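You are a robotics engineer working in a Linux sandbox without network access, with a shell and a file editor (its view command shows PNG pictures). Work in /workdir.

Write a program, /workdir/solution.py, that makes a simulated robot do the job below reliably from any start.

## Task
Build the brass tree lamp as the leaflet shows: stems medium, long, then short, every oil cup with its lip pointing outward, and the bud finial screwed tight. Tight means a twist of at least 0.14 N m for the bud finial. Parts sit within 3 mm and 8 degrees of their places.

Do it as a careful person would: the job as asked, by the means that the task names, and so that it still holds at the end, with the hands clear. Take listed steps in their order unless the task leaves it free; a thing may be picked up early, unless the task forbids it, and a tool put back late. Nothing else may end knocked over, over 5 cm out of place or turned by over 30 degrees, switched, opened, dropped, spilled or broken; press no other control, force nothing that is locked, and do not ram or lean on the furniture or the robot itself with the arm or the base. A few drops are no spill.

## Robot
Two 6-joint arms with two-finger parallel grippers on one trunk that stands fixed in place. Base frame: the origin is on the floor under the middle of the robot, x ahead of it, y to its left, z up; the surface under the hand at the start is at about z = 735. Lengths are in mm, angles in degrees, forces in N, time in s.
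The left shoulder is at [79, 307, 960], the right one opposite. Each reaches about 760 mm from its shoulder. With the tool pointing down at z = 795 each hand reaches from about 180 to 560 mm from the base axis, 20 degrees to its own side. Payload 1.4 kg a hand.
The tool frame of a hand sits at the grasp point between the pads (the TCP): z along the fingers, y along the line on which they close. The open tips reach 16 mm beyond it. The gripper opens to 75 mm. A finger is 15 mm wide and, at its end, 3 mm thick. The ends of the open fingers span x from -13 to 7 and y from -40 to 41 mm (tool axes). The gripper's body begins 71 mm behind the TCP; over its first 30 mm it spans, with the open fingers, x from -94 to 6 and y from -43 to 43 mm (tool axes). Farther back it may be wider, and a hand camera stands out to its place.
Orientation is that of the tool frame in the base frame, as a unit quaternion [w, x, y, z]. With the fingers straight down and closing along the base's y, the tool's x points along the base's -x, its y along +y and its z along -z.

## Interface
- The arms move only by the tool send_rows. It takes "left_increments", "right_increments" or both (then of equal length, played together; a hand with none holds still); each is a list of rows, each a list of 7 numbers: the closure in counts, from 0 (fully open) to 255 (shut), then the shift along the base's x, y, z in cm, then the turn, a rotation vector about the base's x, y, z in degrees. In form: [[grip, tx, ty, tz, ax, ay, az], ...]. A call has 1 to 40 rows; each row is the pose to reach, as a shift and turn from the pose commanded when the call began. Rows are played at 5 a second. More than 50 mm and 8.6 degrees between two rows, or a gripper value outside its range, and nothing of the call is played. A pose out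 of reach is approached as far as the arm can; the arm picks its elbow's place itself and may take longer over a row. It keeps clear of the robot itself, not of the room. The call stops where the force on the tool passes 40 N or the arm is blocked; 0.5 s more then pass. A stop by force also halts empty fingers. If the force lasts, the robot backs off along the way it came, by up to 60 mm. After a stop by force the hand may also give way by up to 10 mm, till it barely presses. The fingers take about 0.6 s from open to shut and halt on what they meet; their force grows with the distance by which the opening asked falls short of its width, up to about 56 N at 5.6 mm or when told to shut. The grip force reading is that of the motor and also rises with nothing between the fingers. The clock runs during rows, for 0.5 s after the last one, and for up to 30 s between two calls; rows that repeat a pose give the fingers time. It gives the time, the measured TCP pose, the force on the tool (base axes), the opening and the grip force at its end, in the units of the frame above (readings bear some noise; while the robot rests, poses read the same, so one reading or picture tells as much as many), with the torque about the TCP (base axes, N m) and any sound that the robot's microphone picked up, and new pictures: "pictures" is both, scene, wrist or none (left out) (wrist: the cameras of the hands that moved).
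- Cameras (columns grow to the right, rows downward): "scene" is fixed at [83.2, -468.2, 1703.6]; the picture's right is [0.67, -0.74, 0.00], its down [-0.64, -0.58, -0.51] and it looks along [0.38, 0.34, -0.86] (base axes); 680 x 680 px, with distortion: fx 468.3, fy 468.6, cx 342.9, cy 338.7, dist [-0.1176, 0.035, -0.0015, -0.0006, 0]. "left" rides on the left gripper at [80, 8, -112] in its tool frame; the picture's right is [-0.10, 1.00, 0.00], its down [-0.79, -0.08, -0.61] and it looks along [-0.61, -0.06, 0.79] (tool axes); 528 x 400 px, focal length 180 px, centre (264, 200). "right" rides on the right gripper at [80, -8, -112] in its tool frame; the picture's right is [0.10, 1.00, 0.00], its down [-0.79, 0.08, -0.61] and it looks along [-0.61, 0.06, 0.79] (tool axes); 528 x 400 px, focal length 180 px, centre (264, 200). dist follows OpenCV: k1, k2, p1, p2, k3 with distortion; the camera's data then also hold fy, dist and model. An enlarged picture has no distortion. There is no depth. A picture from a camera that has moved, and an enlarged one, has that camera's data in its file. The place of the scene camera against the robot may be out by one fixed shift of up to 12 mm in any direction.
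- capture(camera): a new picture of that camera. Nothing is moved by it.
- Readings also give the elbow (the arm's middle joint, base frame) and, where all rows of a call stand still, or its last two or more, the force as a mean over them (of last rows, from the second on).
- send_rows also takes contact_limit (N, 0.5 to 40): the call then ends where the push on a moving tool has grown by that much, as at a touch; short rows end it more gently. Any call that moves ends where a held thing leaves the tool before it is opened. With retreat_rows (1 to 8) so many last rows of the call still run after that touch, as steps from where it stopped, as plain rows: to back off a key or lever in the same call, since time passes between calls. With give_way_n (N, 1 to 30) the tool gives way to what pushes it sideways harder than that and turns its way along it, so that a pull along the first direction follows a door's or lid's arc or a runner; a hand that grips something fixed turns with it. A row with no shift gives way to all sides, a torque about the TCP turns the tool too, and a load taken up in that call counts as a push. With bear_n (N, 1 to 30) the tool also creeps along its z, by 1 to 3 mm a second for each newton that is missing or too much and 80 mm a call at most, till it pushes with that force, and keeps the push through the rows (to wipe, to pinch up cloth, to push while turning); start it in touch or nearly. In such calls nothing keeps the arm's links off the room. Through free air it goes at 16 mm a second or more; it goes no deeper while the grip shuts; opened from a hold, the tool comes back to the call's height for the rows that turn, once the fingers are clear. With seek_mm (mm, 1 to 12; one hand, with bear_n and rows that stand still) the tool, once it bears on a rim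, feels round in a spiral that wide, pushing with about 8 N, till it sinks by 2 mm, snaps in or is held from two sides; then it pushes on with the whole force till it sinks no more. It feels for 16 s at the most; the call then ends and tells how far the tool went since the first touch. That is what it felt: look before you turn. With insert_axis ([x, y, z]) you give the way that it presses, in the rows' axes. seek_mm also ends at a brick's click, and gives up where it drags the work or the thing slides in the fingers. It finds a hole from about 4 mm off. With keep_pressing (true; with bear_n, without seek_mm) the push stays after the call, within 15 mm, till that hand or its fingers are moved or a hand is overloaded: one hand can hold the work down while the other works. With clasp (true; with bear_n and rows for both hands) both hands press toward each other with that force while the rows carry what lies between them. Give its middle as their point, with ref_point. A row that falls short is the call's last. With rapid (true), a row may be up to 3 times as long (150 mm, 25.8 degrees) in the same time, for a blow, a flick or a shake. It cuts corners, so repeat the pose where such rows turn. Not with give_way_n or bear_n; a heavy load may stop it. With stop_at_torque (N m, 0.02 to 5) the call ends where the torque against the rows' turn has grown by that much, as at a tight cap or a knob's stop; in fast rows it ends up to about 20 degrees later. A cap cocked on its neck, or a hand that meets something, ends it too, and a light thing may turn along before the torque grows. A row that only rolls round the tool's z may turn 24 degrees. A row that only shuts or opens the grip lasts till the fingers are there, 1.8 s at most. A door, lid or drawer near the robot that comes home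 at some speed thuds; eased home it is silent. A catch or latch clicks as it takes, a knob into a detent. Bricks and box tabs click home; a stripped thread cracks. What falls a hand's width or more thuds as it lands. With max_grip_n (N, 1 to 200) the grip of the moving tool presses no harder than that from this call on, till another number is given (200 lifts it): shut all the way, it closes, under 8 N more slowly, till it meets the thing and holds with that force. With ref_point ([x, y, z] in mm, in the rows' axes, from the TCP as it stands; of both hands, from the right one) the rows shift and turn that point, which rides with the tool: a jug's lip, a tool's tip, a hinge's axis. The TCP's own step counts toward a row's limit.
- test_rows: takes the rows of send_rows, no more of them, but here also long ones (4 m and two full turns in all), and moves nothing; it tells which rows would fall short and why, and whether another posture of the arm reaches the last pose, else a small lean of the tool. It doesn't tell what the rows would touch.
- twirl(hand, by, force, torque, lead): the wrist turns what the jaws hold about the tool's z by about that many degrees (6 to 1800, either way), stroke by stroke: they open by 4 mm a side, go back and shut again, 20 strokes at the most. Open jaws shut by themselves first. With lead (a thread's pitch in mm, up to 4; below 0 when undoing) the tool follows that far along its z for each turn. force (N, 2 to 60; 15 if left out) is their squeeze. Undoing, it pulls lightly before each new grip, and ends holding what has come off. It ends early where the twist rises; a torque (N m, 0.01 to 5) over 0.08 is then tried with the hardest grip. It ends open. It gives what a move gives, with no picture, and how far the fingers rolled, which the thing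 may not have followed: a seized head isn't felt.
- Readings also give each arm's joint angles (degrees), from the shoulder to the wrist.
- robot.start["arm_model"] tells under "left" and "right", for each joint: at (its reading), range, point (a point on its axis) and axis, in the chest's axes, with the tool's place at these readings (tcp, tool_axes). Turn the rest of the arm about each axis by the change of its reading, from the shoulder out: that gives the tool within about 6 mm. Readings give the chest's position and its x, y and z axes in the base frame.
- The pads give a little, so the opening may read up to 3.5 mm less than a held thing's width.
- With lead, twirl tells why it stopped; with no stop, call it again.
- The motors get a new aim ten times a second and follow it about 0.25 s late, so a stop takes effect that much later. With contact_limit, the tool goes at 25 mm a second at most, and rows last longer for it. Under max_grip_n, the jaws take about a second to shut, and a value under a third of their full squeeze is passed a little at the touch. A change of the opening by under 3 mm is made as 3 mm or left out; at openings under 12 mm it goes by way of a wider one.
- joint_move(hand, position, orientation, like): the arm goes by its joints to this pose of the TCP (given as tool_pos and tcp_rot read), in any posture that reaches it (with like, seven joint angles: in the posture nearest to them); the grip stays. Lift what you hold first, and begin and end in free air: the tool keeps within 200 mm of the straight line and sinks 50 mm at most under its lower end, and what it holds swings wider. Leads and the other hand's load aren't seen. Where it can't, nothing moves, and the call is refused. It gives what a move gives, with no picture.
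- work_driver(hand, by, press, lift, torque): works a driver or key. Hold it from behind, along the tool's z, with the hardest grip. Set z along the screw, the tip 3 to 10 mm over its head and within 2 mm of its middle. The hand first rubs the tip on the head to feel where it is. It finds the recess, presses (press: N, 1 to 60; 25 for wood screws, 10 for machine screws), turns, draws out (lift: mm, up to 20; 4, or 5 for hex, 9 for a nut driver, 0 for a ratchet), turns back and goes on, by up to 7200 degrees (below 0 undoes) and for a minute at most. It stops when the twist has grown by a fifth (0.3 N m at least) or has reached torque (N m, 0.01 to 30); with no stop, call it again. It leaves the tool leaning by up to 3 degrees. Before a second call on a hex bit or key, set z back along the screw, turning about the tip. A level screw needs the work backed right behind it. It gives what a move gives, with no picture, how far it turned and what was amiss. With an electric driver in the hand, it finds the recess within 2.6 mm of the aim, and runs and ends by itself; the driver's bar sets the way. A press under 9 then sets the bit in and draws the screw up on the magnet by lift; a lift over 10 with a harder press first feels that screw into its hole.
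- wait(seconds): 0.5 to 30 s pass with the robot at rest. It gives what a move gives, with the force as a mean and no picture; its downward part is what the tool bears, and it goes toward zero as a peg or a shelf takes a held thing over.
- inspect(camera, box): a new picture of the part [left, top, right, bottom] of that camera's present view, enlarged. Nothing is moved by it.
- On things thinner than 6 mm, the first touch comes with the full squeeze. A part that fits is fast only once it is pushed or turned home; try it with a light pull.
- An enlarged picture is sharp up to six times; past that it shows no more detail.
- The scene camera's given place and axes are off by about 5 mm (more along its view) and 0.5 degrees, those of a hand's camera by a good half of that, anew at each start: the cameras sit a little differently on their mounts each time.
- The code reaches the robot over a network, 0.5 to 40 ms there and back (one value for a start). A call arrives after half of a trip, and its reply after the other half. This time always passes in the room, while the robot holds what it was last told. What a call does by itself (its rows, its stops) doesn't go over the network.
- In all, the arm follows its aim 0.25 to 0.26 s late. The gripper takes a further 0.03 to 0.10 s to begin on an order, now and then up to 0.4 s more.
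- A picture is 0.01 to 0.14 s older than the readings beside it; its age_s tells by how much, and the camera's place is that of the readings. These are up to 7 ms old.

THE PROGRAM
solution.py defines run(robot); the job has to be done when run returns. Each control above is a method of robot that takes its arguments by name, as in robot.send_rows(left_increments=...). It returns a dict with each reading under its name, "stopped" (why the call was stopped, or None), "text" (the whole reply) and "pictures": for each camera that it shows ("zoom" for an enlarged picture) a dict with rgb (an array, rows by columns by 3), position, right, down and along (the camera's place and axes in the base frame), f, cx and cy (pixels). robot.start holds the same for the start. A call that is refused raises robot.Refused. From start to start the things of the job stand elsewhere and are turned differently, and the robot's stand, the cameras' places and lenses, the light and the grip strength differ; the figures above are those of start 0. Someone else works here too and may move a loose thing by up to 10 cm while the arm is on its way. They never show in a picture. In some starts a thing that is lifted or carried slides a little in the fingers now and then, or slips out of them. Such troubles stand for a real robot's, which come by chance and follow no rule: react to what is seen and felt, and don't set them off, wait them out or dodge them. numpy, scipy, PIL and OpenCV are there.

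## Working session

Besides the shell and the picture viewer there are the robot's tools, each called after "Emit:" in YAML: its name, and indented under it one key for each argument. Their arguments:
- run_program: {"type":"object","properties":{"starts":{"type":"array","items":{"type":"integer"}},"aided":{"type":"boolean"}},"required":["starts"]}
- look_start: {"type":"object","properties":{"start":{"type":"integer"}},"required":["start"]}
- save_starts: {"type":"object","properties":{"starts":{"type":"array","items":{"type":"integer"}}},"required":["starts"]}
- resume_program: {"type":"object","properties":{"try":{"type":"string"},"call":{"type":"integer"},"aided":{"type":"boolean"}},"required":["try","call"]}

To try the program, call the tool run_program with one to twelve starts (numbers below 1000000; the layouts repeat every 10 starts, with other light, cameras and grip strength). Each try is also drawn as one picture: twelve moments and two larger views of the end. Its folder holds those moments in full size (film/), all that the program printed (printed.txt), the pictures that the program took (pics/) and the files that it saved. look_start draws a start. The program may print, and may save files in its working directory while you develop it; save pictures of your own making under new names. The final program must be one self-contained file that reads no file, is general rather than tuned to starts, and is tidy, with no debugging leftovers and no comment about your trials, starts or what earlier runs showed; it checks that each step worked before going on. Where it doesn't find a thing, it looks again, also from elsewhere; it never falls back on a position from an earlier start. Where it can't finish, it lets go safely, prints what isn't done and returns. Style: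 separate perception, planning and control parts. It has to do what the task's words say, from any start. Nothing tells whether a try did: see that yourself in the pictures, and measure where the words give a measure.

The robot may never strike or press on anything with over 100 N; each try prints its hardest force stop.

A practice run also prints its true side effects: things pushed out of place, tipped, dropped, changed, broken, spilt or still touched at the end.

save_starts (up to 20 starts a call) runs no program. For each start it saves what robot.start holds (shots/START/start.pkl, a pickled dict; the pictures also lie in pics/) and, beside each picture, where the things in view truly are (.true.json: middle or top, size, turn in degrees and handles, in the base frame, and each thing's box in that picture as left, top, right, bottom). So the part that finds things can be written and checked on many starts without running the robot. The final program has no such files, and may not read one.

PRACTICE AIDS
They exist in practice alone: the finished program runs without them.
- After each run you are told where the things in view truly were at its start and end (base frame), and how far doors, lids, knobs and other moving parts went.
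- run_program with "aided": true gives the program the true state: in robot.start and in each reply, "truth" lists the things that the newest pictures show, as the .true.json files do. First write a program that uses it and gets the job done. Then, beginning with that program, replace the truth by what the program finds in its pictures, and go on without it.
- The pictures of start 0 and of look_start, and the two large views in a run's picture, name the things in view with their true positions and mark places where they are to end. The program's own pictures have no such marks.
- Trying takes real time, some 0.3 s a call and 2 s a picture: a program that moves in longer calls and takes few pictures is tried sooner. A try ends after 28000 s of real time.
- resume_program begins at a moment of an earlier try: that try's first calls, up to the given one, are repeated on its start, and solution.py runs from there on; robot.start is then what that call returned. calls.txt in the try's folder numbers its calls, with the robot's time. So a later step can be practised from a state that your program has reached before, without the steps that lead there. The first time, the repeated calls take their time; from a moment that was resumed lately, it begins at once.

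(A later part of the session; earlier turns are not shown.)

```bash
cd /workdir && sed -n 420,1000p solution.py
```

```text
    def __init__(self, pieces, pose, spread=FIXED, colour="brass", kind=None):
        self.pieces, self.pose, self.spread = pieces, pose, spread
        self.colour, self.kind = colour, kind
        self.covariance = None
        self.match = 0.0

    @classmethod
    def of(cls, kind, pose, spread=FIXED):
        return cls(kind.pieces, pose, spread, kind=kind)

    @property
    def middle(self):
        return self.pose[:3, :3] @ self.kind.middle + self.pose[:3, 3]

    @property
    def points(self):
        return apply(self.pose, self.kind.points)


def colour_map(rgb, colour):
    """How much each pixel looks like brass, a green board, a cup's light rim, a white wick or the dark gripper."""
    r, g, b = np.moveaxis(cv2.GaussianBlur(rgb, (0, 0), 0.7).astype(np.float32), 2, 0)
    if colour == "green":
        return np.clip((g - (r + b) / 2) / (g + 8) / 0.2, -0.5, 1.5)
    if colour == "white":
        return np.clip((b / (np.maximum(r, g) + 8) - 0.35) / 0.4, 0, 1)
    if colour == "dark":
        return np.clip(2.6 - np.log(np.maximum(g, b) + 10) / 2, 0, 1) * 2
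    yellow = np.clip(((np.minimum(1.15 * r, g) - b) / (g + 8) - 0.14) / 0.4, 0, 1)
    glare = np.clip((np.minimum(r, g + 10) - 205) / 40, 0, 1)
    brass = np.minimum(yellow + glare, 1)
    lit = brass / 2 + np.log(r + g + 30) * 1.2
    return {"brass": brass, "rim": lit, "mouth": -lit}[colour]


class Picture:
    """A pinhole picture.

    eye: the Body that holds its camera's pose. Things may be hidden by the camera's own hand, which
    rides with it, by the other arm, both given as (pose, Shell) pairs, and by ledges, the solids of the room.
    joints: the arm's posture. doubtful: the boards were not seen where that posture has them.
    """

    def __init__(self, rgb, focal, centre, eye, own_hand=(), other_arm=(), ledges=(), joints=None):
        self.rgb, self.focal, self.centre = rgb, focal, np.asarray(centre, float)
        self.eye, self.other_arm, self.ledges = eye, other_arm, ledges
        self.own_hand = [(invert(pose) @ eye.pose, shell) for pose, shell in own_hand]
        self.size = np.array(rgb.shape[1::-1])
        self.joints, self.doubtful = joints, False
        self._maps = {}

    @property
    def screens(self):
        """The robot's shells, each with the camera's pose in its frame."""
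        return self.own_hand + [(invert(pose) @ self.eye.pose, shell) for pose, shell in self.other_arm]

    def loosened(self, doubt):
        """The same picture with a camera of its own, which a fit may shift by about that much."""
        picture = copy.copy(self)
        picture.eye = Body([], self.eye.pose, (0, 0, 0) + (doubt,) * 3)
        return picture

    def map(self, colour):
        if colour not in self._maps:
            self._maps[colour] = colour_map(self.rgb, colour)
        return self._maps[colour]

    def local(self, points):
        return (points - self.eye.pose[:3, 3]) @ self.eye.pose[:3, :3]

    def project(self, points):
        local = self.local(points)
        return self.centre + self.focal * local[..., :2] / np.maximum(local[..., 2:], 1.0), local[..., 2]

    def on_plane(self, pixels, z):
        """Where the rays through the pixels meet the level plane at z."""
        pixels = np.asarray(pixels, float)
        rays = np.concatenate([(pixels - self.centre) / self.focal, np.ones_like(pixels[..., :1])], -1)
        rays, origin = rays @ self.eye.pose[:3, :3].T, self.eye.pose[:3, 3]
        return origin + rays * (z - origin[2]) / np.minimum(rays[..., 2:], -1e-3)

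    def pixels_per_mm(self, point):
        return self.focal / max(self.local(point)[2], 20.0)

    def shows(self, points):
        pixels, depth = self.project(points)
        seen = (depth > 15) & ((pixels > 3) & (pixels < self.size - 4)).all(-1)
        local = self.local(points)
        for camera, shell in self.screens:
            for solid in shell.solids:
                seen[seen] = ~solid.hides(camera[:3, 3], apply(camera, local[seen]), margin=0.8)
        for solid in self.ledges:
            seen[seen] = ~solid.hides(self.eye.pose[:3, 3], points[seen])
        return seen

    def clear_view(self, body, clutter):
        """The share of the part that is in view and apart from the clutter."""
        points = body.points[::4]
        return np.mean(self.shows(points) & (self.sample(self.mask(clutter), self.project(points)[0])[:, 0] == 0))

    def screened(self):
        """The mask of the pixels at the rim and of those that the robot itself may cover."""
        mask = self.mask([Body([solid.corners for solid in shell.solids], self.eye.pose @ invert(camera))
                          for camera, shell in self.screens])
        return cv2.rectangle(mask, (0, 0), tuple(int(side) - 1 for side in self.size), 1, 1)

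    @staticmethod
    def sample(image, pixels):
        grid = pixels.astype(np.float32).reshape(len(pixels), -1, 2)
        return cv2.remap(image, grid, None, cv2.INTER_LINEAR, borderMode=cv2.BORDER_REPLICATE)

    def in_front(self, points):
        """The corners of that part of a convex piece which lies in front of the camera."""
        ahead = self.local(points)[:, 2] - 12
        if ahead.min() > 0:
            return points
        some = np.arange(0, len(points), len(points) // 24 + 1)
        i, j = (some[index] for index in np.nonzero((ahead[some, None] > 0) & (ahead[some] <= 0)))
        crossings = points[i] + (points[j] - points[i]) * (ahead[i] / (ahead[i] - ahead[j]))[:, None]
        return np.vstack([points[ahead > 0], crossings])

    def hulls(self, body):
        """For each convex piece: the points, pixels and depths of its outline's corners."""
        for piece in body.pieces:
            points = self.in_front(apply(body.pose, piece))
            pixels, depth = self.project(points)
            if len(points) > 2 and (pixels.max(0) > 0).all() and (pixels.min(0) < self.size).all():
                order = cv2.convexHull(pixels.astype(np.float32), returnPoints=False)[:, 0]
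                yield points[order], pixels[order], depth[order]

    def mask(self, bodies):
        mask = np.zeros(self.rgb.shape[:2], np.uint8)
        for body in bodies:
            for _, pixels, _ in self.hulls(body):
                cv2.fillConvexPoly(mask, np.round(pixels * 16).astype(np.int32), 1, shift=4)
        return mask

    def outline(self, body, clutter=None, step=3.0):
        """Points, pixels and outward normals along the visible outline, where it is clear of the clutter mask."""
        rows = [np.zeros((0, 7))]
        mask = np.zeros(self.rgb.shape[:2], np.uint8) if clutter is None else clutter.copy()
        for points, pixels, depth in self.hulls(body):
            cv2.fillConvexPoly(mask, np.round(pixels * 16).astype(np.int32), 1, shift=4)
            sides = np.roll(pixels, -1, 0) - pixels
            lengths = norm(sides) + 1e-9
            ends = np.cumsum(lengths)
            along = np.arange(step / 2, ends[-1], step)
            i = np.searchsorted(ends, along)
            j = (i + 1) % len(pixels)
            share = 1 - (ends[i] - along) / lengths[i]
            blend = (share * depth[i] / (share * depth[i] + (1 - share) * depth[j]))[:, None]
            rows.append(np.hstack([points[i] * (1 - blend) + points[j] * blend,
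                                   pixels[i] + share[:, None] * sides[i],
                                   sides[i][:, ::-1] * [1, -1] / lengths[i, None]]))
        rows = np.vstack(rows)
        rows = rows[((rows[:, 3:5] > 3) & (rows[:, 3:5] < self.size - 4)).all(1)]
        u, v = np.round(rows[:, 3:5] + 2 * rows[:, 5:]).astype(int).T
        rows = rows[mask[v, u] == 0]
        rows = rows[self.shows(rows[:, :3])]
        return rows[:, :3], rows[:, 3:5], rows[:, 5:]

    def edge_offsets(self, colour, pixels, normals, reach):
        """How far along each normal the colour ends, and how clear that edge is (0 to 1)."""
        steps = np.arange(-int(reach) - 2, int(reach) + 3)
        profile = self.sample(self.map(colour), pixels[:, None] + steps[:, None] * normals[:, None])
        drop = profile[:, :-4] - profile[:, 4:]
        best = np.argmax(drop * (1 - 0.6 * (steps[2:-2] / (reach + 1)) ** 2), 1)
        clarity = np.clip((drop[np.arange(len(best)), best] - 0.12) / 0.3, 0, 1)
        offsets = steps[2:-2][best].astype(float)
        half = 1.5 if self.focal < 250 else 2.0
        for _ in range(2):
            steps = offsets[:, None] + np.linspace(half, -half, 7)
            light = (self.sample(self.rgb, pixels[:, None] + steps[..., None] * normals[:, None]) / 16.0) ** 2
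            contrast = np.maximum.accumulate(norm(light - light[:, :1]), 1)
            offsets += (((contrast.sum(1) / (contrast[:, -1] + 1) - 0.5) / 6 - 0.5) * 2 * half).clip(-0.7, 0.7)
        return offsets, clarity


def looks_into(picture, cup):
    return angle_between(picture.eye.pose[:3, 3] - cup.middle, cup.pose[:3, 2]) < 75


def edge_sources(picture, body, clutter):
    """The things whose outlines show for a body, each with the mask of where they do not.

    An upright cup shows its lit rim as well, and from near by its dark mouth and its wick, whatever is behind it.
    Low down, it does not show its wall where that mirrors the ground.
    """
    if body.kind is not CUP or tilt_of(body.pose) > 25 or not looks_into(picture, body):
        return [(body, clutter)]
    rim, mouth, floor, wick = (Body(pieces, body.pose, colour=colour) for pieces, colour
                               in ((CUP_TOP, "rim"), (CUP_MOUTH, "mouth"), (CUP_FLOOR, None), (WICK, "white")))
    inside = cv2.erode(picture.mask([body]), np.ones((3, 3), np.uint8))
    mirroring = inside & (1 - picture.mask([rim])) & (picture.map("brass") < 0.4) & (body.pose[2, 3] < BOARD_Z + 8)
    wall = body, clutter | cv2.dilate(mirroring, np.ones((9, 9), np.uint8))
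    if picture.pixels_per_mm(body.middle) < 2:
        return [wall, (rim, clutter | (1 - inside))]
    return [wall, (rim, 1 - inside), (mouth, picture.mask([floor, wick])), (wick, 1 - inside)]


def edge_equations(picture, body, clutter, reach):
    """Measured edge offsets of a body, and how they change with twists of body and camera, and with its girth."""
    points, pixels, normals = picture.outline(body, clutter)
    if len(points) == 0:
        return None
    offsets, clarity = picture.edge_offsets(body.colour, pixels, normals, reach)
    depths = picture.local(points)[:, 2:]
    rate = np.c_[picture.focal * normals, -((pixels - picture.centre) * normals).sum(1)] / depths
    rate = rate @ picture.eye.pose[:3, :3].T
    rates = [np.c_[np.radians(np.cross(points - item.pose[:3, 3], rate)), rate] for item in (body, picture.eye)]
    return offsets, clarity, rates[0], -rates[1], picture.focal / depths[:, 0]


def fit(pictures, bodies, reaches, clutter=()):
    """Moves the bodies and cameras, within their spreads, till the outlines lie on the edges.

    reaches: how far to look for edges in each round, in pixels. Each body's match becomes
    the share of its visible outline that then lies on an edge. Brass mirrors what is round it,
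    so in each picture it may look a little thinner or stouter than it is.
    """
    items = list(dict.fromkeys([*bodies, *(picture.eye for picture in pictures)]))
    slots = {item: slice(6 * i, 6 * i + 6) for i, item in enumerate(items)}
    priors = [item.pose for item in items]
    pairs = list(itertools.product(pictures, enumerate(bodies)))
    girth_doubts = [GIRTH_DOUBT * (body.colour == "brass") for _, (_, body) in pairs]
    stiffness = np.maximum(np.concatenate([item.spread for item in items] + [girth_doubts]), 1e-3) ** -2.0
    still = {picture: picture.mask(clutter) for picture in pictures}
    for body in bodies:
        body.match = 0.0
    for reach in reaches:
        blocks = []
        for girth, (picture, (index, body)) in enumerate(pairs, 6 * len(items)):
            others = [other for other in bodies if other is not body and other.colour == "brass"]
            for source, hidden in edge_sources(picture, body, still[picture] | picture.mask(others)):
                found = edge_equations(picture, source, hidden, reach)
                if found is not None:
                    rates = np.zeros((len(found[0]), len(stiffness)))
                    rates[:, slots[body]], rates[:, slots[picture.eye]] = found[2:4]
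                    rates[:, girth] = found[4] * (source is body)
                    blocks.append((*found[:2], rates, np.full(len(rates), index)))
        if not blocks:
            return
        offsets, clarity, rates, owners = (np.concatenate(column) for column in zip(*blocks))
        drift = np.concatenate([twist_between(prior, item.pose) for prior, item in zip(priors, items)])
        drift = np.r_[drift, np.zeros(len(pairs))]
        scale, change = max(0.7, reach / 4), np.zeros(len(stiffness))
        for _ in range(5):
            weights = clarity / (scale ** 2 + (offsets - rates @ change) ** 2) / 4
            information = rates.T @ (rates * weights[:, None]) + np.diag(stiffness)
            change = np.linalg.solve(information, rates.T @ (weights * offsets) - stiffness * drift)
        for item in items:
            item.pose = nudge(item.pose, change[slots[item]])
    on_edge = (clarity > 0.3) * np.clip(2.2 - np.abs(offsets - rates @ change), 0, 1)
    covariance = np.linalg.inv(information)
    for item in items:
        item.covariance = covariance[slots[item], slots[item]]
    for index, body in enumerate(bodies):
        body.match = on_edge[owners == index].sum() / (np.count_nonzero(owners == index) + 5)


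def edge_scores(picture, body, ways, clutter=()):
    """How well the body's outline lies on the picture's edges after each of the shifts."""
    outlines = [(source.colour, *picture.outline(source, hidden))
                for source, hidden in edge_sources(picture, body, picture.mask(clutter))]
    points = np.vstack([outline[1] for outline in outlines])
    if len(points) < 10:
        return np.ones(len(ways))
    shifts = picture.project(points.mean(0) + ways)[0] - picture.project(points.mean(0))[0]
    step, every, scores = max(1.0, np.abs(shifts).max() / 25), len(points) // 150 + 1, 0
    for colour, _, pixels, normals in (outline for outline in outlines if len(outline[1])):
        image = cv2.GaussianBlur(picture.map(colour), (0, 0), step * 0.6)
        inner, outer = (picture.sample(image, shifts[:, None] + (pixels + side * step * normals)[::every])
                        for side in (-1, 1))
        scores = scores + (inner - outer).clip(-0.6, 0.6).sum(1)
    return scores


def ways_across(picture, radius, count=41):
    """Shifts across the view, up to radius mm, and how much each is favoured."""
    steps = np.linspace(-radius, radius, count)
    ways = box(steps, steps, [0]) @ picture.eye.pose[:3, :3].T
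    return ways, 1 - 0.25 * (norm(ways) / radius) ** 2


def image_shift(picture, body, radius, clutter=()):
    """The shift across the view, up to radius mm, that best lays the body's outline on the picture's edges."""
< truncated lines 287-317 >
..., 3)[::3]
        score += evidence(picture, "brass", extras, [Body(body.kind.core, body.pose), *clutter])
        if body.kind is CUP and looks_into(picture, body):
            middle, left, right = (evidence(picture, "white", WICK_LINE + [0, y, 0], []) for y in (0, 3.8, -3.8))
            score += middle - np.maximum(left, right)
    return turn("z", angles[np.argmax(score)])


def track(picture, body, radius, clutter, most_turn):
    """Fits one body that is known to within radius mm, and to within most_turn degrees about its axis."""
    way = image_shift(picture, body, radius, clutter)
    ray = body.middle + way - picture.eye.pose[:3, 3]
    stiff = ray / np.square(body.spread[3:])
    body.pose = shift(way - ray * (stiff @ way) / (stiff @ ray)) @ body.pose
    if most_turn and body.kind.reach:
        body.pose = body.pose @ best_turn([picture], body, clutter, most_turn)
    for _ in range(2 if most_turn and body.kind is CUP else 0):
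        fit([picture], [body], (12, 8, 4), clutter)
        body.pose = body.pose @ best_turn([picture], body, clutter, most_turn)
    fit([picture], [body], (12, 8, 6, 4, 3, 3), clutter)


def measured(picture, body, radius, spread, clutter=(), most_turn=0):
    """A copy of the part, fitted to the picture; it may lie up to radius mm from where it is thought to be."""
    copies = []
    for way, share in [(np.zeros(3), 1.0)] + [(way, 0.4) for way in ring(radius * 0.6, 0, 5)]:
        copied = Body.of(body.kind, shift(way) @ body.pose, spread)
        track(picture, copied, radius * share, clutter, most_turn)
        copied.match *= min(1.0, brass_share([picture], copied) / 0.7)
        copies.append(copied)
        if copied.match > 0.7:
            break
    best = max(copies, key=lambda copied: copied.match + 0.04 * (copied is copies[0]))
    if not body.kind.folds:
        best.pose = make_pose(aligned(body.pose, best.pose[:3, 2])[:3, :3], best.pose[:3, 3])
    return best


def find_mount(picture, opening):
    """Fits the picture's camera, given in the tool frame, to the fingers that it shows."""
    tips, roots = (Body([apply(finger, piece) for finger in finger_poses(opening) for piece in pieces],
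                        np.eye(4), colour="dark") for pieces in (FINGER_PIECES[:2], FINGER_PIECES[2:]))
    picture.eye.pose = shift(-image_shift(picture, tips, 9.0, [roots])) @ picture.eye.pose
    fit([picture], [tips], (12, 8, 6, 4, 3, 3), [roots])
    return tips.match


def board_body(size, pose, spread=FIXED):
    return Body([box((-size[0] / 2, size[0] / 2), (-size[1] / 2, size[1] / 2), [0])], pose, spread, "green")


def find_board(picture, size, near_y):
    """Looks for a green board of that size in the table's half round near_y; gives its rough pose."""
    cell = 4.0
    xs, ys = np.arange(150, 850, cell), np.arange(near_y - 450, near_y + 450, cell)
    ground = box(xs, ys, [BOARD_Z])
    pixels = picture.project(ground)[0].reshape(len(xs), len(ys), 2)
    green = picture.sample(picture.map("green"), pixels)
    seen = picture.shows(ground).reshape(green.shape)
    brass = picture.sample(picture.map("brass"), pixels) > 0.6
    evidence = (np.clip((green - 0.4) * 4, -1, 1) * (seen & ~brass)).astype(np.float32)
    half = int(max(size) / 2 / cell) + 12
    offsets = box(np.arange(-half, half + 1), np.arange(-half, half + 1), [0]) * cell
    evidence = cv2.copyMakeBorder(evidence, half, half, half, half, cv2.BORDER_CONSTANT, value=0)
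    best = (-np.inf,)
    for yaw in np.arange(-21, 22, 3.0):
        outside = (np.abs(apply(turn("z", -yaw), offsets)[:, :2]) - np.divide(size, 2)).max(1)
        template = np.select([outside < 0, outside < 25], [1, -1], 0).reshape(2 * half + 1, -1)
        _, score, _, (j, i) = cv2.minMaxLoc(cv2.matchTemplate(evidence, template.astype(np.float32), cv2.TM_CCORR))
        best = max(best, (score * cell ** 2 / np.prod(size), xs[i], ys[j], yaw))
    score, x, y, yaw = best
    return shift(x, y, BOARD_Z) @ turn("z", yaw) if score > 0.35 else None


def board_shift(picture, body, radius):
    """The level shift, up to radius mm, that best lays the lowest ring of a round body on brass."""
    steps = np.arange(-radius, radius + 1, 5.0)
    shifts, size = box(steps, steps, [0]), body.kind.corners[:, 0].max()
    inner, outer = (picture.sample(picture.map("brass"), picture.project(
        shifts[:, None] + apply(body.pose, ring(size + gap, 5, 24)))[0]).mean(1) for gap in (-8, 8))
    return shifts[np.argmax(inner - outer)]


def seek_foot(picture, pose, radius, parts):
    """The lamp foot, found within the radius of the pose, and the parts on it, moved along."""
    foot = Body.of(FOOT, pose, (0, 0, 0, 20, 20, 0))
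    way = shift(board_shift(picture, foot, radius))
    foot.pose, parts = way @ pose, [Body.of(part.kind, way @ part.pose) for part in parts]
    fit([picture], [foot], (6, 4, 3), parts)
    return foot, parts


def resting_attitudes(kind, tilt):
    """The attitudes in which to look for a part that rests at this tilt."""
    for azimuth in np.arange(0, 180 if kind.reversible else 360, 15 if kind is CUP else 22.5) if tilt % 180 else [0]:
        step = 45 if tilt % 180 else 7.5 if kind.reach else 15
        for roll in np.arange(0, 360 / kind.folds, step) if kind.folds else [0]:
            on_lip = kind is CUP and tilt % 180 and roll == 0
            yield turn("z", azimuth) @ turn("y", TILT_ON_LIP if on_lip else tilt) @ turn("z", roll)


def resting_spread(pose, height_doubt=0.8, tilt_doubt=10.0):
    if tilt_of(pose) < 5:
        return 0.3, 0.3, 10, 8, 8, height_doubt
    return (min(tilt_doubt, 3) if tilt_of(pose) > 165 else tilt_doubt,) * 2 + (10, 8, 8, height_doubt + 0.7)


class Blob:
    """A patch of brass pixels. unseen: the mask of the picture's pixels that tell nothing."""

    def __init__(self, picture, mask, unseen):
        self.picture, self.mask, self.unseen = picture, mask, unseen
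        self.pixels = np.argwhere(mask)[:, ::-1]
        self.centre = self.pixels.mean(0)
        self.spot = picture.on_plane(self.centre, BOARD_Z + 8)
        self.scale = picture.pixels_per_mm(self.spot)
        self.area = len(self.pixels) / self.scale ** 2
        self.cut = np.count_nonzero(cv2.dilate(mask, np.ones((7, 7), np.uint8)) & unseen) / np.sqrt(len(self.pixels))

    def covered(self, mask):
        return mask[self.pixels[:, 1], self.pixels[:, 0]].mean()

    def guesses(self, kind, tilt, support):
        """Poses in which such a part would look most like the blob, as (score, Body), the best first."""
        picture, zoom = self.picture, min(1.0, 0.9 / self.scale)
        half = int((kind.radius * 1.5 + 8) * self.scale * zoom)
        slack = int(np.ptp(self.pixels, axis=0).max() * zoom / 2)
        crop, size = np.c_[np.eye(2) * zoom, half + slack - self.centre * zoom], (2 * (half + slack),) * 2
        brass = cv2.warpAffine(self.mask.astype(np.float32), crop, size)
        seen = cv2.warpAffine(1 - 0.8 * self.unseen.astype(np.float32), crop, size, borderValue=0.2)
        canvas = Picture(np.zeros((2 * half, 2 * half), np.uint8), picture.focal * zoom,
                         (picture.centre - self.centre) * zoom + half, picture.eye)
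        rim = np.ones((2 * int(4 * self.scale * zoom) + 1,) * 2, np.uint8)
        guesses, floor = [], support(self.spot)
        for attitude in resting_attitudes(kind, tilt):
            middle = attitude[:3, :3] @ kind.middle
            height = middle[2] - (kind.corners @ attitude[2, :3]).min()
            pose = shift(picture.on_plane(self.centre, floor + height) - middle) @ attitude
            body = Body.of(kind, pose, resting_spread(attitude))
            mask = canvas.mask([body]).astype(np.float32)
            inside, whole, around = (cv2.matchTemplate(image, template, cv2.TM_CCORR) for image, template
                                     in ((brass, mask), (seen, mask), (brass, cv2.dilate(mask, rim) - mask)))
            _, score, _, place = cv2.minMaxLoc(inside / (whole + around + 0.15 * (brass.sum() - inside) + 1))
            pixel = self.centre + (np.array(place) - slack) / zoom
            height += support(picture.on_plane(pixel, BOARD_Z + height))
            body.pose = shift(picture.on_plane(pixel, height) - middle) @ attitude
            guesses.append((score, body))
        return sorted(guesses, key=lambda guess: -guess[0])


def brass_blobs(picture, unseen, explained, zone):
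    """The blobs of a part's size that lie in the zone and that the explained bodies do not account for."""
    unseen = unseen | cv2.dilate(picture.mask(explained), np.ones((9, 9), np.uint8))
    brass = cv2.morphologyEx((picture.map("brass") > 0.45).astype(np.uint8), cv2.MORPH_CLOSE, np.ones((5, 5), np.uint8))
    brass = cv2.morphologyEx(brass & (1 - unseen), cv2.MORPH_OPEN, np.ones((3, 3), np.uint8))
    count, labels, stats, _ = cv2.connectedComponentsWithStats(brass)
    blobs = [Blob(picture, (labels == label).astype(np.uint8), unseen)
             for label in range(1, count) if stats[label, cv2.CC_STAT_AREA] > 60]
    return [blob for blob in blobs if zone.distance(blob.spot) < 0 and 350 < blob.area < 14000
            and norm(blob.spot - picture.eye.pose[:3, 3]) < 500]


def brass_share(pictures, body):
    """The share of the body's visible bulk that looks like brass."""
    inner = body.middle + (body.points - body.middle) * (1.0 if body.kind.reach else 0.7)
    values = []
    for picture in pictures:
        points = inner[picture.shows(inner)]
        if len(points):
            values.extend(picture.sample(picture.map("brass"), picture.project(points)[0])[:, 0] > 0.4)
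    return np.mean(values) if values else 0.0


def wick_scores(picture, cup, ways):
    """How plainly a white line shows where the cup has its wick, after each of the shifts."""
    if not looks_into(picture, cup):
        return np.zeros(len(ways))
    pixels = picture.project(ways[:, None] + apply(cup.pose, WICK_LINE))[0]
    across = np.gradient(pixels, axis=1)[..., ::-1] * [1, -1]
    across *= 3.5 * picture.pixels_per_mm(cup.middle) / (norm(across)[..., None] + 1e-6)
    middle, left, right = (picture.sample(picture.map("white"), pixels + side * across) for side in (0, 1, -1))
    return (middle - np.maximum(left, right)).mean(1)


def lacks_wick(pictures, cup):
    """How surely, from 0 to 1, the pictures that look into the cup show no wick where it should be."""
    scores = [wick_scores(picture, cup, ways_across(picture, 0.8, 3)[0]).max()
              for picture in pictures if looks_into(picture, cup)]
    return np.clip(1.3 - 4 * max(scores, default=0.25), 0, 1)


def cup_likeness(picture, cup, clutter):
    """How well the outline and the wick of a cup lie on the picture, give or take a small shift."""
    _, pixels, normals = picture.outline(cup, clutter)
    if len(pixels) < 10:
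        return 0.0
    ways, step = ways_across(picture, 6, 13)[0], 1.2 * picture.pixels_per_mm(cup.middle) * normals
    shifts = picture.project(cup.middle + ways)[0] - picture.project(cup.middle)[0]
    inner, outer = (picture.sample(picture.map("brass"), shifts[:, None] + pixels + side * step) for side in (-1, 1))
    return ((inner - outer).clip(-0.5, 0.5).mean(1) + 0.3 * wick_scores(picture, cup, ways)).max()


def likely_poses(pictures, blob, kinds, known, support):
    """A few Bodies that look like the blob. A tipped cup's pose shows less in the blob's shape than in its edges."""
    guesses, clutters = [], [picture.mask(known) for picture in pictures]

    def likeness(cup):
        return sum(cup_likeness(picture, cup, clutter) for picture, clutter in zip(pictures, clutters))

    for kind, tilt in [(kind, tilt) for kind in kinds for tilt in kind.tilts]:
        if blob.area > (1400 if kind.reach else 0):
            options, slanting = blob.guesses(kind, tilt, support), bool(tilt % 180)
            if kind is CUP and slanting and options[0][0] > 0.6:
                cups = sorted((cup for _, cup in options), key=likeness, reverse=True)
                options = [(options[0][0], cup) for cup in cups]
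            guesses += options[:(1, 2, 4, 5)[2 * slanting + bool(kind.folds)]]
    top = max([score for score, _ in guesses], default=0)
    return [body for score, body in guesses if score > max(top - 0.2, 0.45)]


def explain_blob(pictures, blob, kinds, known, support):
    """The parts that could explain a blob, fitted to all the pictures; the best match first."""
    bodies = likely_poses(pictures, blob, kinds, known, support)
    for body in bodies:
        views = [picture.loosened(1.2) for picture in pictures if picture.shows(body.points[::8]).any()]
        fit(views, [body], (10, 6, 4), known)
        if body.kind is CUP:
            body.pose = body.pose @ best_turn(views, body, known, 180 if tilt_of(body.pose) < 12 else 30)
        fit(views, [body], (4, 3, 2), known)
        body.match *= min(1.0, brass_share(views, body) / 0.8) * blob.covered(blob.picture.mask([body])) ** 0.15
        body.match -= 0.09 * (tilt_of(body.pose) > 12) + 0.15 * (body.kind is CUP and lacks_wick(views, body))
    return sorted((body for body in bodies if body.match > 0.45), key=lambda body: -body.match)


def find_parts(pictures, wanted, known, ignored, support, zone):
    """Finds loose parts; gives for each the Bodies that it might be, the likeliest first.

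    wanted: their kinds, one entry for each part; known: brass that is accounted for; ignored: Bodies whose
    pixels do not count; support(point): the height of the surface there; zone: the Convex that parts lie in.
    """
    unseen = {picture: picture.mask(ignored) | picture.screened() for picture in pictures}
    findings = []
    for _ in range(2 * len(wanted) + 4):
        explained = known + [bodies[0] for bodies in findings]
        blobs = [blob for picture in pictures for blob in brass_blobs(picture, unseen[picture], explained, zone)]
        if not blobs:
            break
        blob = max(blobs, key=lambda blob: np.sqrt(blob.scale) * blob.area ** 0.3 / (1 + 2 * blob.cut))
        bodies = explain_blob(pictures, blob, list(dict.fromkeys(wanted)), explained, support)
        if bodies and all(norm(bodies[0].middle - other[0].middle) > 22 for other in findings):
            findings.append(bodies)
        else:
            unseen[blob.picture] |= blob.mask
    return findings


def assign_kinds(findings, wanted):
    """One Body from each finding at the most, so that together they best make up the wanted kinds."""
    options = [[next((body for body in bodies if body.kind is kind), None) for kind in wanted] for bodies in findings]
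    matches = np.array([[body.match if body else 0 for body in row] for row in options]).reshape(-1, len(wanted))
    return [options[i][j] for i, j in zip(*linear_sum_assignment(-matches ** 2)) if matches[i, j] > 0.5]


# ======================================================================================
# Planning: the work place, grasps, moves, views and paths
```

```bash
cd /workdir && sed -n 1000,1510p solution.py
```

```text
# Planning: the work place, grasps, moves, views and paths
# ======================================================================================

CLEAR_ENOUGH = 14.0
LEAST_ROOM = -1.0
HOVER_Z = 850.0
STOP_COST = 7.0
CHANCE = np.random.default_rng(0)
GRIP_POINT = np.array([-3.0, 0.0, 7.5])
SHALLOW_GRIP_POINT = np.array([-2.0, 0.0, 11.0])
AROUND = np.arange(0.0, 360.0, 10.0)
LEANS = np.array([8, 16, 24, 32, 39, 45, 51, 55.5, 57, 60, 66, 74, 82])
LEVEL_GRIPS = tool_attitude(AROUND[::2, None], np.arange(-50, 60, 6.0)).reshape(-1, 4, 4)
PITCHES = np.concatenate([np.r_[-90, -LEANS[::-1], 0, LEANS] + half for half in (0, 180)])


class Obstacles:
    """What an arm has to stay clear of: convex solids, and clusters of points on smaller things."""

    def __init__(self, solids, clusters):
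        self.solids, self.clusters = solids, clusters
        self.centres = (clusters.max(1) + clusters.min(1)) / 2
        self.radii = norm(clusters - self.centres[:, None]).max(1)

    def clearance(self, shells, enough=CLEAR_ENOUGH):
        """The least distance, up to enough, for each of many postures given as (poses, Shell) pairs."""
        least = np.full(len(shells[0][0]), enough)
        for poses, shell in shells:
            live = np.flatnonzero(least > -5)
            middles, radius = apply(poses[live], shell.middle[None])[:, 0], shell.radius + enough
            for solid in self.solids:
                rows = live[solid.distance(middles) < radius]
                least[rows] = np.minimum(least[rows], solid.distance(apply(poses[rows], shell.points)).min(1))
            rows, columns = np.nonzero((cdist(middles, self.centres) < radius + self.radii) & (least[live, None] > -5))
            rows = live[rows]
            local = ((self.centres[columns] - poses[rows, :3, 3])[:, None] @ poses[rows, :3, :3])[:, 0]
            for solid in shell.solids:
                near = solid.distance(local) - self.radii[columns] < least[rows]
                frames = poses[rows[near]]
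                points = (self.clusters[columns[near]] - frames[:, None, :3, 3]) @ frames[:, :3, :3]
                np.minimum.at(least, rows[near], solid.distance(points).min(1))
        return least

    def blocking(self, eyes, target):
        """How many clusters lie on the line of sight from each eye to the target."""
        rays, offsets = eyes - target, self.centres - target
        along = rays / norm(rays)[:, None] @ offsets.T
        across = np.sqrt(np.maximum(norm(offsets) ** 2 - along ** 2, 0))
        return ((along > 35) & (along < norm(rays)[:, None]) & (across < self.radii + 8)).sum(1)


class Scene:
    """What is known of the work place."""

    def __init__(self):
        self.work_board = self.parts_board = self.foot = None
        self.loose, self.fitted = [], []
        self.strays, self.failed_grasps = [], []

    @property
    def boards(self):
        return [board for board in (self.work_board, self.parts_board) if board is not None]

    @property
    def lamp(self):
        return [self.foot] + self.fitted if self.foot else []

    @property
    def pegs(self):
        return apply(self.work_board.pose, np.c_[PEGS, np.zeros(len(PEGS))])

    @property
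    def zone(self):
        """Where loose parts can be."""
        return Convex(apply(self.work_board.pose, box((-260, 235), (-380, 765), (-60, 100))))

    @property
    def leaflet(self):
        return Body([np.vstack([box([x], (-235, 235), [z]) for x, z in ((122, -12), (122, 40), (235, 290))])],
                    self.parts_board.pose)

    @property
    def ledges(self):
        """The boards as solids that hide what lies on the table behind them."""
        return [Convex(apply(board.pose, np.vstack([board.pieces[0] - depth * UP for depth in (1.5, 20)])))
                for board in self.boards]

    @property
    def basket(self):
        """The solid round what stands beside the parts board."""
        return Convex(apply(self.work_board.pose, box((-260, 300), (750, 1200), (-100, 100))))

    def edge_distance(self, point):
        """How far the point lies outside the nearest board; negative over one."""
        return min((np.abs(apply(invert(board.pose), point[None])[0]) - board.pieces[0].max(0))[:2].max()
                   for board in self.boards)

    def support(self, point):
        return BOARD_Z if self.edge_distance(point) < 0 else TABLE_Z

    def settled(self, part):
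        """A copy of the part that rests exactly on the table or a board, if it is that near to one."""
        gap = part.points[:, 2].min() - self.support(part.middle)
        return Body.of(part.kind, shift(0, 0, -gap * (abs(gap) < 6)) @ part.pose)

    def furniture(self, floor):
        """Solids for the table (filled up to the floor height), the robot's stand and all round the boards."""
        pieces = [box((-500, 1500), (-1500, 1500), (0, floor)), box((-500, 165), (-700, 700), (0, 900))]
        pieces += [box((-100, 140), (y - 55, y + 55), (0, 1010)) for y in (-300, 300)]
        pieces += [apply(board.pose, np.vstack([board.pieces[0], board.pieces[0] - 50 * UP])) for board in self.boards]
        if self.foot is None:
            pieces.append(box((370, 1500), (-1500, 1500), (0, 1000)))
        else:
            behind = box((232, 900), (-1000, 1500), (-100, 300))
            leaflet = np.vstack([box((116, 300), (330, 770), [-15]), box((215, 300), (330, 770), [290])])
            pieces += [apply(self.work_board.pose, piece) for piece in (behind, leaflet)] + [self.basket.corners]
        return [Convex(piece) for piece in pieces]

    def obstacles(self, without=None, floor=TABLE_Z, others=()):
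        clusters = [CUP.clusters[:0], *others, *map(clustered, self.strays)]
        clusters += [apply(body.pose, body.kind.clusters) for body in self.lamp + self.loose if body is not without]
        if self.work_board is not None:
            clusters += [clustered(np.vstack([ring(3.5, z, 4) for z in (4, 8, 12)])) + peg for peg in self.pegs]
        return Obstacles(self.furniture(floor), np.concatenate(clusters))

    def finished(self):
        """The scene as it would be with the whole lamp built, and the loose parts still where they are."""
        scene = copy.copy(self)
        scene.fitted = [Body.of(kind, self.seat(kind)) for kind in STACK]
        scene.fitted += [Body.of(CUP, socket) for crown in scene.fitted for socket in sockets_of(crown)]
        return scene

    def on_rod(self, kind):
        return next((body for body in self.fitted if body.kind is kind), None)

    def near_rod(self, point, distance=30.0):
        return self.foot is not None and norm((point - self.foot.pose[:3, 3])[:2]) < distance

    def round_rod(self, part):
        """Whether the rod goes through a part that is held."""
        return self.near_rod(part.middle) and part.pose[2, 3] < self.foot.pose[2, 3] + ROD_HEIGHT

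    def cups_on(self, crown):
        """The cup in each of the crown's sockets, or None."""
        cups = [body for body in self.fitted if body.kind is CUP]
        return [next((cup for cup in cups if norm((cup.pose - socket)[:3, 3]) < 20), None)
                for socket in sockets_of(crown)]

    def move_lamp(self, way):
        for body in self.lamp:
            body.pose = shift(way) @ body.pose

    def move_crown(self, crown, rotation):
        """Gives the crown another attitude; its cups go with it."""
        change = make_pose(rotation, crown.pose[:3, 3]) @ invert(crown.pose)
        for body in filter(None, [*self.cups_on(crown), crown]):
            body.pose = change @ body.pose

    def seat(self, kind):
        """Where a part of the stack belongs on the rod."""
        height = COLLAR_HEIGHT + sum(below.height for below in STACK[:STACK.index(kind)])
        return self.foot.pose @ shift(0, 0, height) @ turn("z", CROWN_YAW.get(kind, 0.0))


def sockets_of(crown):
    """The poses of a crown's cups, each with its lip outward."""
    count = crown.kind.folds if crown.kind.reach else 0
    return [crown.pose @ turn("z", 360.0 * k / count) @ shift(crown.kind.reach, 0, SOCKET_FLOOR) for k in range(count)]


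def sits_well(part, pose):
    """Whether a part that is measured at the pose is in its place on the lamp."""
    error = twist_between(part.pose, pose)
    if part.kind is CUP:
        return norm(error[:2]) < 6 and abs(error[2]) < 4.5 and norm(error[3:5]) < 4 and -7 < error[5] < 3.5
    return norm(error[3:5]) < 7 and abs(error[5]) < 6


class Grasps:
    """All the grasps of one kind of part, as a table of tool poses in the part's frame.

    Rows go round the part's axis. Columns pitch the hand against that axis; the last two take the part by its ends.
    The medium stem goes farthest down the rod, and is held nearer the tips so that the rod passes the hand's body.
    """

    def __init__(self, kind):
        self.kind = kind
        across = shift(0, 0, kind.grip_height) @ tool_attitude(0.0, PITCHES)
        by_ends = shift(kind.middle) @ tool_attitude(0.0, 90.0) @ turn("z", [90.0, -90.0])
        point = SHALLOW_GRIP_POINT if kind is MEDIUM else GRIP_POINT
        self.poses = turn("z", AROUND)[:, None] @ np.concatenate([across, by_ends]) @ shift(-point)
        self.widths = np.tile(np.r_[[kind.grip_width] * len(PITCHES), kind.height, kind.height], (len(AROUND), 1))
        self.openings = np.minimum(self.widths + 15, MAX_OPENING)
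        extras = Obstacles([], kind.extra_clusters)
        room = np.min([extras.clearance(hand_shells(self.poses.reshape(-1, 4, 4), openings.ravel()))
                       for openings in (self.openings, self.widths)], 0)
        self.costs = crowding_cost(room).reshape(self.widths.shape) / 2
        self.costs[:, -2:] += 4 if 90 in kind.tilts else np.inf

    def merged(self, costs):
        """Each grasp's least cost among those that the part's symmetry makes equal to it."""
        if self.kind.reversible:
            across = np.roll(costs[:, :-2], len(PITCHES) // 2, 1)
            costs = np.minimum(costs, np.hstack([across, costs[:, :-3:-1]]))
        folds = self.kind.folds or len(AROUND)
        return np.tile(costs.reshape(folds, -1, costs.shape[1]).min(0), (folds, 1))


def hover_height(pose):
    """The height at which the hand waits over a part at this pose."""
    return max(HOVER_Z, pose[2, 3] + 65)


def grip_z(tools):
    return apply(tools, GRIP_POINT[None])[..., 0, 2]


def raised(tools, height):
    """The tool poses lifted till their grip points are at that height at least."""
    return shift(0.0, 0.0, np.maximum(height - grip_z(tools), 0)) @ tools


def crowding_cost(clearance, least=LEAST_ROOM):
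    room = np.maximum(clearance - least, 0)
    return np.where(room > 0, 60 / (room + 2) - 60 / (CLEAR_ENOUGH - least + 2), np.inf)


@functools.cache
def grasps_of(kind):
    return Grasps(kind)


def tool_costs(model, obstacles, tools, openings, heights, least_room=LEAST_ROOM):
    """How awkward each tool pose is, the way up through the heights (of the grip point) included."""
    heights = (0, *heights, min(heights) - 22, min(heights) - 44, min(heights) - 66)
    joints = np.array([model.joints_for(raised(tools, height)) for height in heights])
    leeway = model.leeway(joints).min(0)
    room = np.where(leeway > least_room + 3, CLEAR_ENOUGH, least_room)
    for level in joints:
        live = room > least_room
        room[live] = np.minimum(room[live], obstacles.clearance(model.shells(level[live], openings[live])))
    posture = np.nan_to_num((joints[0, :, 4] / 60) ** 2 + (joints[0, :, 5] / 120) ** 2)
    return crowding_cost(room, least_room) + 12 / np.clip(leeway, 0.5, 15) + posture + 8 * np.abs(tools[:, 2, 1])


def grasp_costs(model, obstacles, kind, pose, heights=None, slant=np.eye(4)):
    """The table of costs for holding a part at that pose with each of its grasps.

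    A cup is hard to measure from the side, so grasps that bring the camera low cost more for it.
    """
    grasps = grasps_of(kind)
    tools = pose @ grasps.poses @ slant
    live = np.isfinite(grasps.costs).any(0) & (np.abs(tools[..., 2, 1]) < 0.55) & (tools[..., 2, 2] < 0.1)
    costs = np.full(live.shape, np.inf)
    costs[live] = tool_costs(model, obstacles, tools[live], grasps.openings[live], heights or [hover_height(pose)])
    grazing = np.degrees(np.arcsin(-tools[..., 2, 0].clip(-1, 0))) - 33
    return costs + 0.3 * np.maximum(grazing, 0) * (kind is CUP)


def fitting_costs(model, obstacles, kind, pose, heights):
    """The same for fitting a part. Grasps from which the camera cannot look under it cost more."""
    camera_rise = (pose @ grasps_of(kind).poses)[..., 2, 0]
    blind = 8 * np.maximum(camera_rise, 0) if kind is CUP else 60 * np.maximum(camera_rise + 0.4, 0)
    return 2 * grasp_costs(model, obstacles, kind, pose, heights) + blind


def picking_costs(model, scene, part):
    """The same for taking a part, with the table of grasps: where it is hard to get at, they may slant a little."""
    grasps, obstacles, part = grasps_of(part.kind), scene.obstacles(part), scene.settled(part)
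    slants, tables = [np.eye(4)], [grasp_costs(model, obstacles, part.kind, part.pose) + grasps.costs]
    if tables[0].min() > 10 and norm(part.middle - model.shoulder[:3, 3]) < 720:
        for twist in box((-5, 0, 5), (-3, 0, 3), (-5, 0, 5)):
            slants.append(nudge(shift(GRIP_POINT), np.r_[twist, 0, 0, 0]) @ shift(-GRIP_POINT))
            costs = grasp_costs(model, obstacles, part.kind, part.pose, slant=slants[-1])
            tables.append(costs + grasps.costs + norm(twist) / 3)
    return np.min(tables, 0), grasps.poses @ np.array(slants)[np.argmin(tables, 0)]


class Move:
    """One arm takes the part with a grasp, and carries it to a stop on the way or, with none, to its goal.

    falls: the part is meant to tip over when it is let go at the stop.
    """

    def __init__(self, arm, part, grasp, index, cost, stop, falls=False):
        grasps = grasps_of(part.kind)
        self.arm, self.part, self.grasp, self.cost, self.stop, self.falls = arm, part, grasp, cost, stop, falls
        self.width, self.opening = grasps.widths[index], grasps.openings[index]


def free_spots(scene, obstacles, kind, arms, margin):
    """Places, well apart, with level room for a part; those handy for all the arms come first."""
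    table_end = scene.work_board.pose[1, 3] - TABLE_END
    spots = box(np.arange(280, 560, 12.0), np.arange(table_end + kind.radius + 60, 300, 12.0), [BOARD_Z])
    room = (cdist(spots[:, :2], obstacles.centres[:, :2]) - obstacles.radii / 2).min(1) - kind.radius
    reach = cdist(spots[:, :2], [arm.model.shoulder[:2, 3] for arm in arms])
    awkward = (((reach - 390) / 90) ** 2).max(1) - np.minimum(room, 90) / 25
    chosen = []
    for index in np.argsort(awkward):
        spot, edge = spots[index], scene.edge_distance(spots[index])
        level = edge < -margin or edge > kind.radius + 8
        if room[index] > 15 and level and all(norm(spot - other) > 70 for other in chosen):
            chosen.append(spot)
            yield np.r_[spot[:2], scene.support(spot)]


def resting_at(kind, attitudes, spot):
    """The poses in which a part, turned like the attitudes, rests with its middle over the spot."""
    centred = shift(-apply(attitudes, kind.middle[None])[..., 0, :]) @ attitudes
    return shift(spot - UP * apply(centred, kind.corners)[..., 2:].min(-2)) @ centred


def nearest_equal(kind, pose, actual):
    """Of the poses that the part's symmetry makes equal to this one, the nearest to the actual pose."""
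    equals = kind.equals(pose)
    return equals[np.argmin(norm(twist_between(actual, equals)))]


def upright_stops(scene, obstacles, part, arms):
    """Stops at which the part stands, as (pose, {arm: table of costs})."""
    kind, merged = part.kind, grasps_of(part.kind).merged
    spots = list(itertools.islice(free_spots(scene, obstacles, kind, arms, 20), 12))
    for spot in spots[:2] + [spot for spot in spots[2:] if spot[2] == BOARD_Z][:2]:
        tables = {arm: grasp_costs(arm.model, obstacles, kind, shift(spot)) for arm in arms}
        for row in range(len(AROUND) // kind.folds if kind.folds else 1):
            yield shift(spot) @ turn("z", AROUND[row]), {arm: merged(np.roll(tables[arm], -row, 0)) for arm in arms}


def lying_stops(scene, obstacles, part, arms):
    """Stops at which the part lies as it does now, or flat if it is round, but in a better place and direction."""
    kind, merged = part.kind, grasps_of(part.kind).merged
    attitude = part.pose if kind.folds else aligned(part.pose, heading(bearing(part.pose[:3, 2])))
    for spot in itertools.islice(free_spots(scene, obstacles, kind, arms, 40), 1):
        outward = bearing(spot - arms[-1].model.shoulder[:3, 3]) - bearing(part.pose[:3, 2])
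        for angle in np.arange(0, 180 if kind.reversible else 360, 45):
            pose = resting_at(kind, turn("z", outward + angle) @ attitude, spot)
            yield pose, {arm: merged(grasp_costs(arm.model, obstacles, kind, pose)) for arm in arms}


def plan_tipping(scene, cup, picks, holds):
    """The cheapest move that lays an upturned cup on its side, from where it falls onto its foot or its flank."""
    obstacles, moves = scene.obstacles(cup), []
    for arm, costs in picks.items():
        spots = list(itertools.islice(free_spots(scene, obstacles, CUP, [arm], 50), 2))
        bests = [(row, column) for column in range(costs.shape[1]) for row in np.argsort(costs[:, column])[:3]]
        for index, spot, fall in itertools.product(bests, spots, (2, 12)):
            grasp = holds[arm][index]
            attitudes = LEVEL_GRIPS @ invert(grasp)
            attitudes = attitudes[(tilt_of(attitudes) < 104) & (attitudes[:, 2, 0] > -0.3)]
            if np.isfinite(costs[index]) and len(attitudes):
                poses = resting_at(CUP, attitudes, spot + fall * UP)
                openings = np.full(len(poses), CUP.grip_width + 16)
                total = tool_costs(arm.model, obstacles, poses @ grasp, openings, [HOVER_Z]) + tilt_of(poses) / 4
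                total += costs[index] + fall / 2
                moves.append(Move(arm, cup, grasp, index, total.min(), poses[np.argmin(total)], falls=True))
    return min((move for move in moves if np.isfinite(move.cost)), key=lambda move: move.cost, default=None)


def plan_move(scene, part, goal_costs, builder, helper, early=False):
    """The first move of the cheapest chain of moves to a goal at which the builder's grasps cost so much.

    early: the part is to wait at a stop that stays within reach when the lamp is built.
    """
    kind, grasps = part.kind, grasps_of(part.kind)
    arms = [builder] if part.middle[1] < scene.parts_board.pose[1, 3] - 330 else [builder, helper]
    picks, holds = {}, {}
    for arm in arms:
        picks[arm], holds[arm] = picking_costs(arm.model, scene, part)
        tools = part.pose @ holds[arm]
        cameras = (raised(tools, hover_height(part.pose)) @ arm.model.mount)[..., :3, 3]
        picks[arm] += 15 * scene.basket.hides(part.middle, cameras.reshape(-1, 3)).reshape(cameras.shape[:-1])
        for failed in scene.failed_grasps:
            difference = tools - failed
            picks[arm] += 8 * ((norm(difference[..., :3, :3]).sum(-1) < 0.9) & (norm(difference[..., :3, 3]) < 30))
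    if kind is CUP and tilt_of(part.pose) > 120:
        return plan_tipping(scene, part, picks, holds)
    never = np.full(goal_costs.shape, np.inf)
    to_goal = {builder: grasps.merged(goal_costs), helper: never}
    by_stops = {arm: never for arm in arms}
    next_stop = {arm: np.zeros(goal_costs.shape, int) for arm in arms}
    stops, least = [], min(pick.min() for pick in picks.values()) + goal_costs.min()

    def cheapest():
        moves = []
        for arm in arms:
            for ahead in [by_stops[arm]] + ([] if early else [to_goal[arm]]):
                costs = picks[arm] + ahead
                index = np.unravel_index(np.argmin(costs), costs.shape)
                if np.isfinite(costs[index]):
                    stop = stops[next_stop[arm][index]][0] if ahead is by_stops[arm] else None
                    moves.append(Move(arm, part, holds[arm][index], index, costs[index], stop))
        return min(moves, key=lambda move: move.cost, default=None)

    for more_stops in (upright_stops, lying_stops)[:2 if tilt_of(part.pose) > 30 else 1]:
        move = cheapest()
        if move is not None and move.cost <= least + STOP_COST * (2 if stops else 1):
            break
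        stops += more_stops(scene, (scene.finished() if early else scene).obstacles(part), part, arms)
        for _, (number, (pose, tables)) in itertools.product(range(2), enumerate(stops)):
            rest = min((tables[arm] + grasps.costs + np.minimum(to_goal[arm], by_stops[arm])).min() for arm in arms)
            for arm in arms:
                costs = tables[arm] + rest + STOP_COST * (1 if tilt_of(pose) < 1 else 1.5)
                next_stop[arm][costs < by_stops[arm]] = number
                by_stops[arm] = np.minimum(by_stops[arm], costs)
    return cheapest()


def best_placing(model, obstacles, poses, in_hand, opening, heights=(HOVER_Z,)):
    """Of several poses for a held part, the one that the arm reaches best; None if it reaches none."""
    tools = poses @ invert(in_hand)
    costs = tool_costs(model, obstacles, tools, np.full(len(tools), opening), heights, least_room=-2.5)
    return poses[np.argmin(costs)] if np.isfinite(costs.min()) else None


def turning_range(model, obstacles, tool, point, opening):
    """The least and the greatest angle by which the hand can swing about the upright line through the point."""
    angles = np.arange(-180, 181, 3.0)
    joints = model.joints_for(turn_about(point, angles) @ tool)
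    free = model.leeway(joints) > 3
    free[free] = obstacles.clearance(model.shells(joints[free], opening)) > 1
    barred = np.r_[-183, angles[~free], 183]
    return min(barred[barred <= 0].max() + 3, 0), max(barred[barred >= 0].min() - 3, 0)


def plan_screwing(model, obstacles, finial, opening):
    """The tool pose on the standing finial from which the hand can swing the farthest, both ways together."""
    point = finial.pose[:3, 3] + FINIAL.grip_height * UP
    pitches = np.array([12, 16, 20, 24, 28, 34, 42.0])
    tools = shift(point) @ tool_attitude(bearing(point - model.shoulder[:3, 3]), pitches) @ shift(-GRIP_POINT)
    return max(tools, key=lambda tool: np.ptp(turning_range(model, obstacles, tool, point, opening)))


def plan_view(model, obstacles, joints, target, azimuth, pitch, distance, roll=None):
    """Joints that show the target in the camera's free field, seen as nearly as may be from that way and distance."""
    grid = np.array(list(itertools.product((0, 15, -15, 30, -30, 50, -50, 75, -75), (0, 10, -10, 20, -20, 35),
                                           (1, 0.8, 1.25, 1.6), (0, 30, -30, 60, -60, 90, -90), (10, 22))))
    side, rise, stretch, spin, aim = grid.T
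    rays = tool_attitude(azimuth + side, pitch + rise)
    tools = (shift(target) @ rays @ shift(0.0, 0.0, -distance * stretch) @ turn("z", spin + (roll or 0))
             @ turn("y", aim) @ shift(-model.mount[:3, 3]))
    options = model.joints_for(tools)
    costs = ((side / 25) ** 2 + (rise / 14) ** 2 + (np.log(stretch) / 0.3) ** 2
             + (spin / (80 if roll is None else 25)) ** 2 + np.nan_to_num(np.abs(options - joints).max(1)) / 100)
    ranked = [i for i in np.argsort(costs) if model.leeway(options[i]) > 4]
    for batch in np.array_split(ranked, len(ranked) // 100 + 1):
        if len(batch):
            room = obstacles.clearance(model.shells(options[batch], MAX_OPENING))
            total = costs[batch] + obstacles.blocking(model.camera(options[batch])[:, :3, 3], target) / 2
            if room.max() >= CLEAR_ENOUGH:
                return options[batch[np.argmin(np.where(room >= CLEAR_ENOUGH, total, np.inf))]]
    return None


def straight_path(model, start, end, step=5.0):
    """Joints along the straight way between two tool poses."""
    twist = twist_between(start, end)
    shares = np.linspace(0, 1, int(max(norm(twist[3:]), 4 * norm(twist[:3])) / step) + 2)
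    return model.joints_for(np.array([nudge(start, twist * share) for share in shares]))


def clear_way(model, obstacles, tool, opening):
    """The shift by which an open hand best gets clear of what is between its fingers; zero if it reaches none."""
    back, level = -tool[:3, 2], -heading(bearing(tool[:3, 1]) - 90)
    ways = [60 * back, 60 * UP + 30 * back, 45 * UP, 45 * UP + 45 * level, 20 * UP + 60 * level]
    paths = [straight_path(model, tool, shift(way) @ tool) for way in ways]
    options = [(round(obstacles.clearance(model.shells(path, opening)).clip(-3, 6).mean(), 1), way)
               for way, path in zip(ways, paths) if model.leeway(path[1:]).min() > 1]
    return max(options, key=lambda option: option[0], default=(0, np.zeros(3)))[1]


def via_postures(model, end):
    """Postures through which the arm may come to, or leave, the end of a path."""
    tool = model.tool(end)
    backed = [model.joints_for(shift(way) @ tool)
              for way in (50 * UP, 110 * UP, 200 * UP, -60 * tool[:3, 2], -130 * tool[:3, 2])]
    folded = [np.r_[end[0], lean, elbow, wrist, end[4:] * share]
              for lean, elbow, wrist in ((-10, 85, 55), (-15, 110, 70), (-25, 80, 45)) for share in (1, 0)]
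    aside = [posture + [swing, 0, 0, 0, 0, 0] for posture in (end, backed[0], *backed[3:]) for swing in (-14, 14)]
    return backed + folded + aside


def plan_travel(model, obstacles, start, goal, shells, room, scatter=0):
    """A path of joints that keeps that much room, less near its ends; None if there is no way.

    shells(joints) tells the solids of the arm and of what it holds.
    scatter: how many postures are drawn by chance round each end, besides the usual ones.
    """
    nodes = [node for end in (start, goal) for node in via_postures(model, end)]
    nodes += [end + CHANCE.normal(size=6) * spread for end in (start, goal) for spread in np.linspace(4, 25, scatter)]
    nodes = np.array([node for node in nodes if model.leeway(node) > 2])
    nodes = [start, goal, *nodes[obstacles.clearance(shells(nodes), room) > min(room, 30) / 3]]
    ends = model.tool(np.array([start, goal]))[:, :3, 3]
    room_at_ends = obstacles.clearance(shells(np.array([start, goal])), room)

    def is_free(a, b):
        joints = np.linspace(a, b, int(np.abs(a - b).max() / 2) + 2)
        wanted = (room_at_ends + cdist(model.tool(joints)[:, :3, 3], ends) * room / 250).min(1)
        return (obstacles.clearance(shells(joints), room) > np.minimum(wanted, room) - 2).all()

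    queue, done = [(0.0, 0.0, [0])], set()
    while queue:
        _, length, route = heapq.heappop(queue)
        last = route[-1]
        if last in done or (last != 0 and not is_free(nodes[route[-2]], nodes[last])):
            continue
        if last == 1:
            return np.array([nodes[i] for i in route])
        done.add(last)
        for i in set(range(len(nodes))) - done:
            longer = length + np.abs(nodes[i] - nodes[last]).max() + 5
            heapq.heappush(queue, (longer + np.abs(nodes[i] - goal).max(), longer, route + [i]))
```

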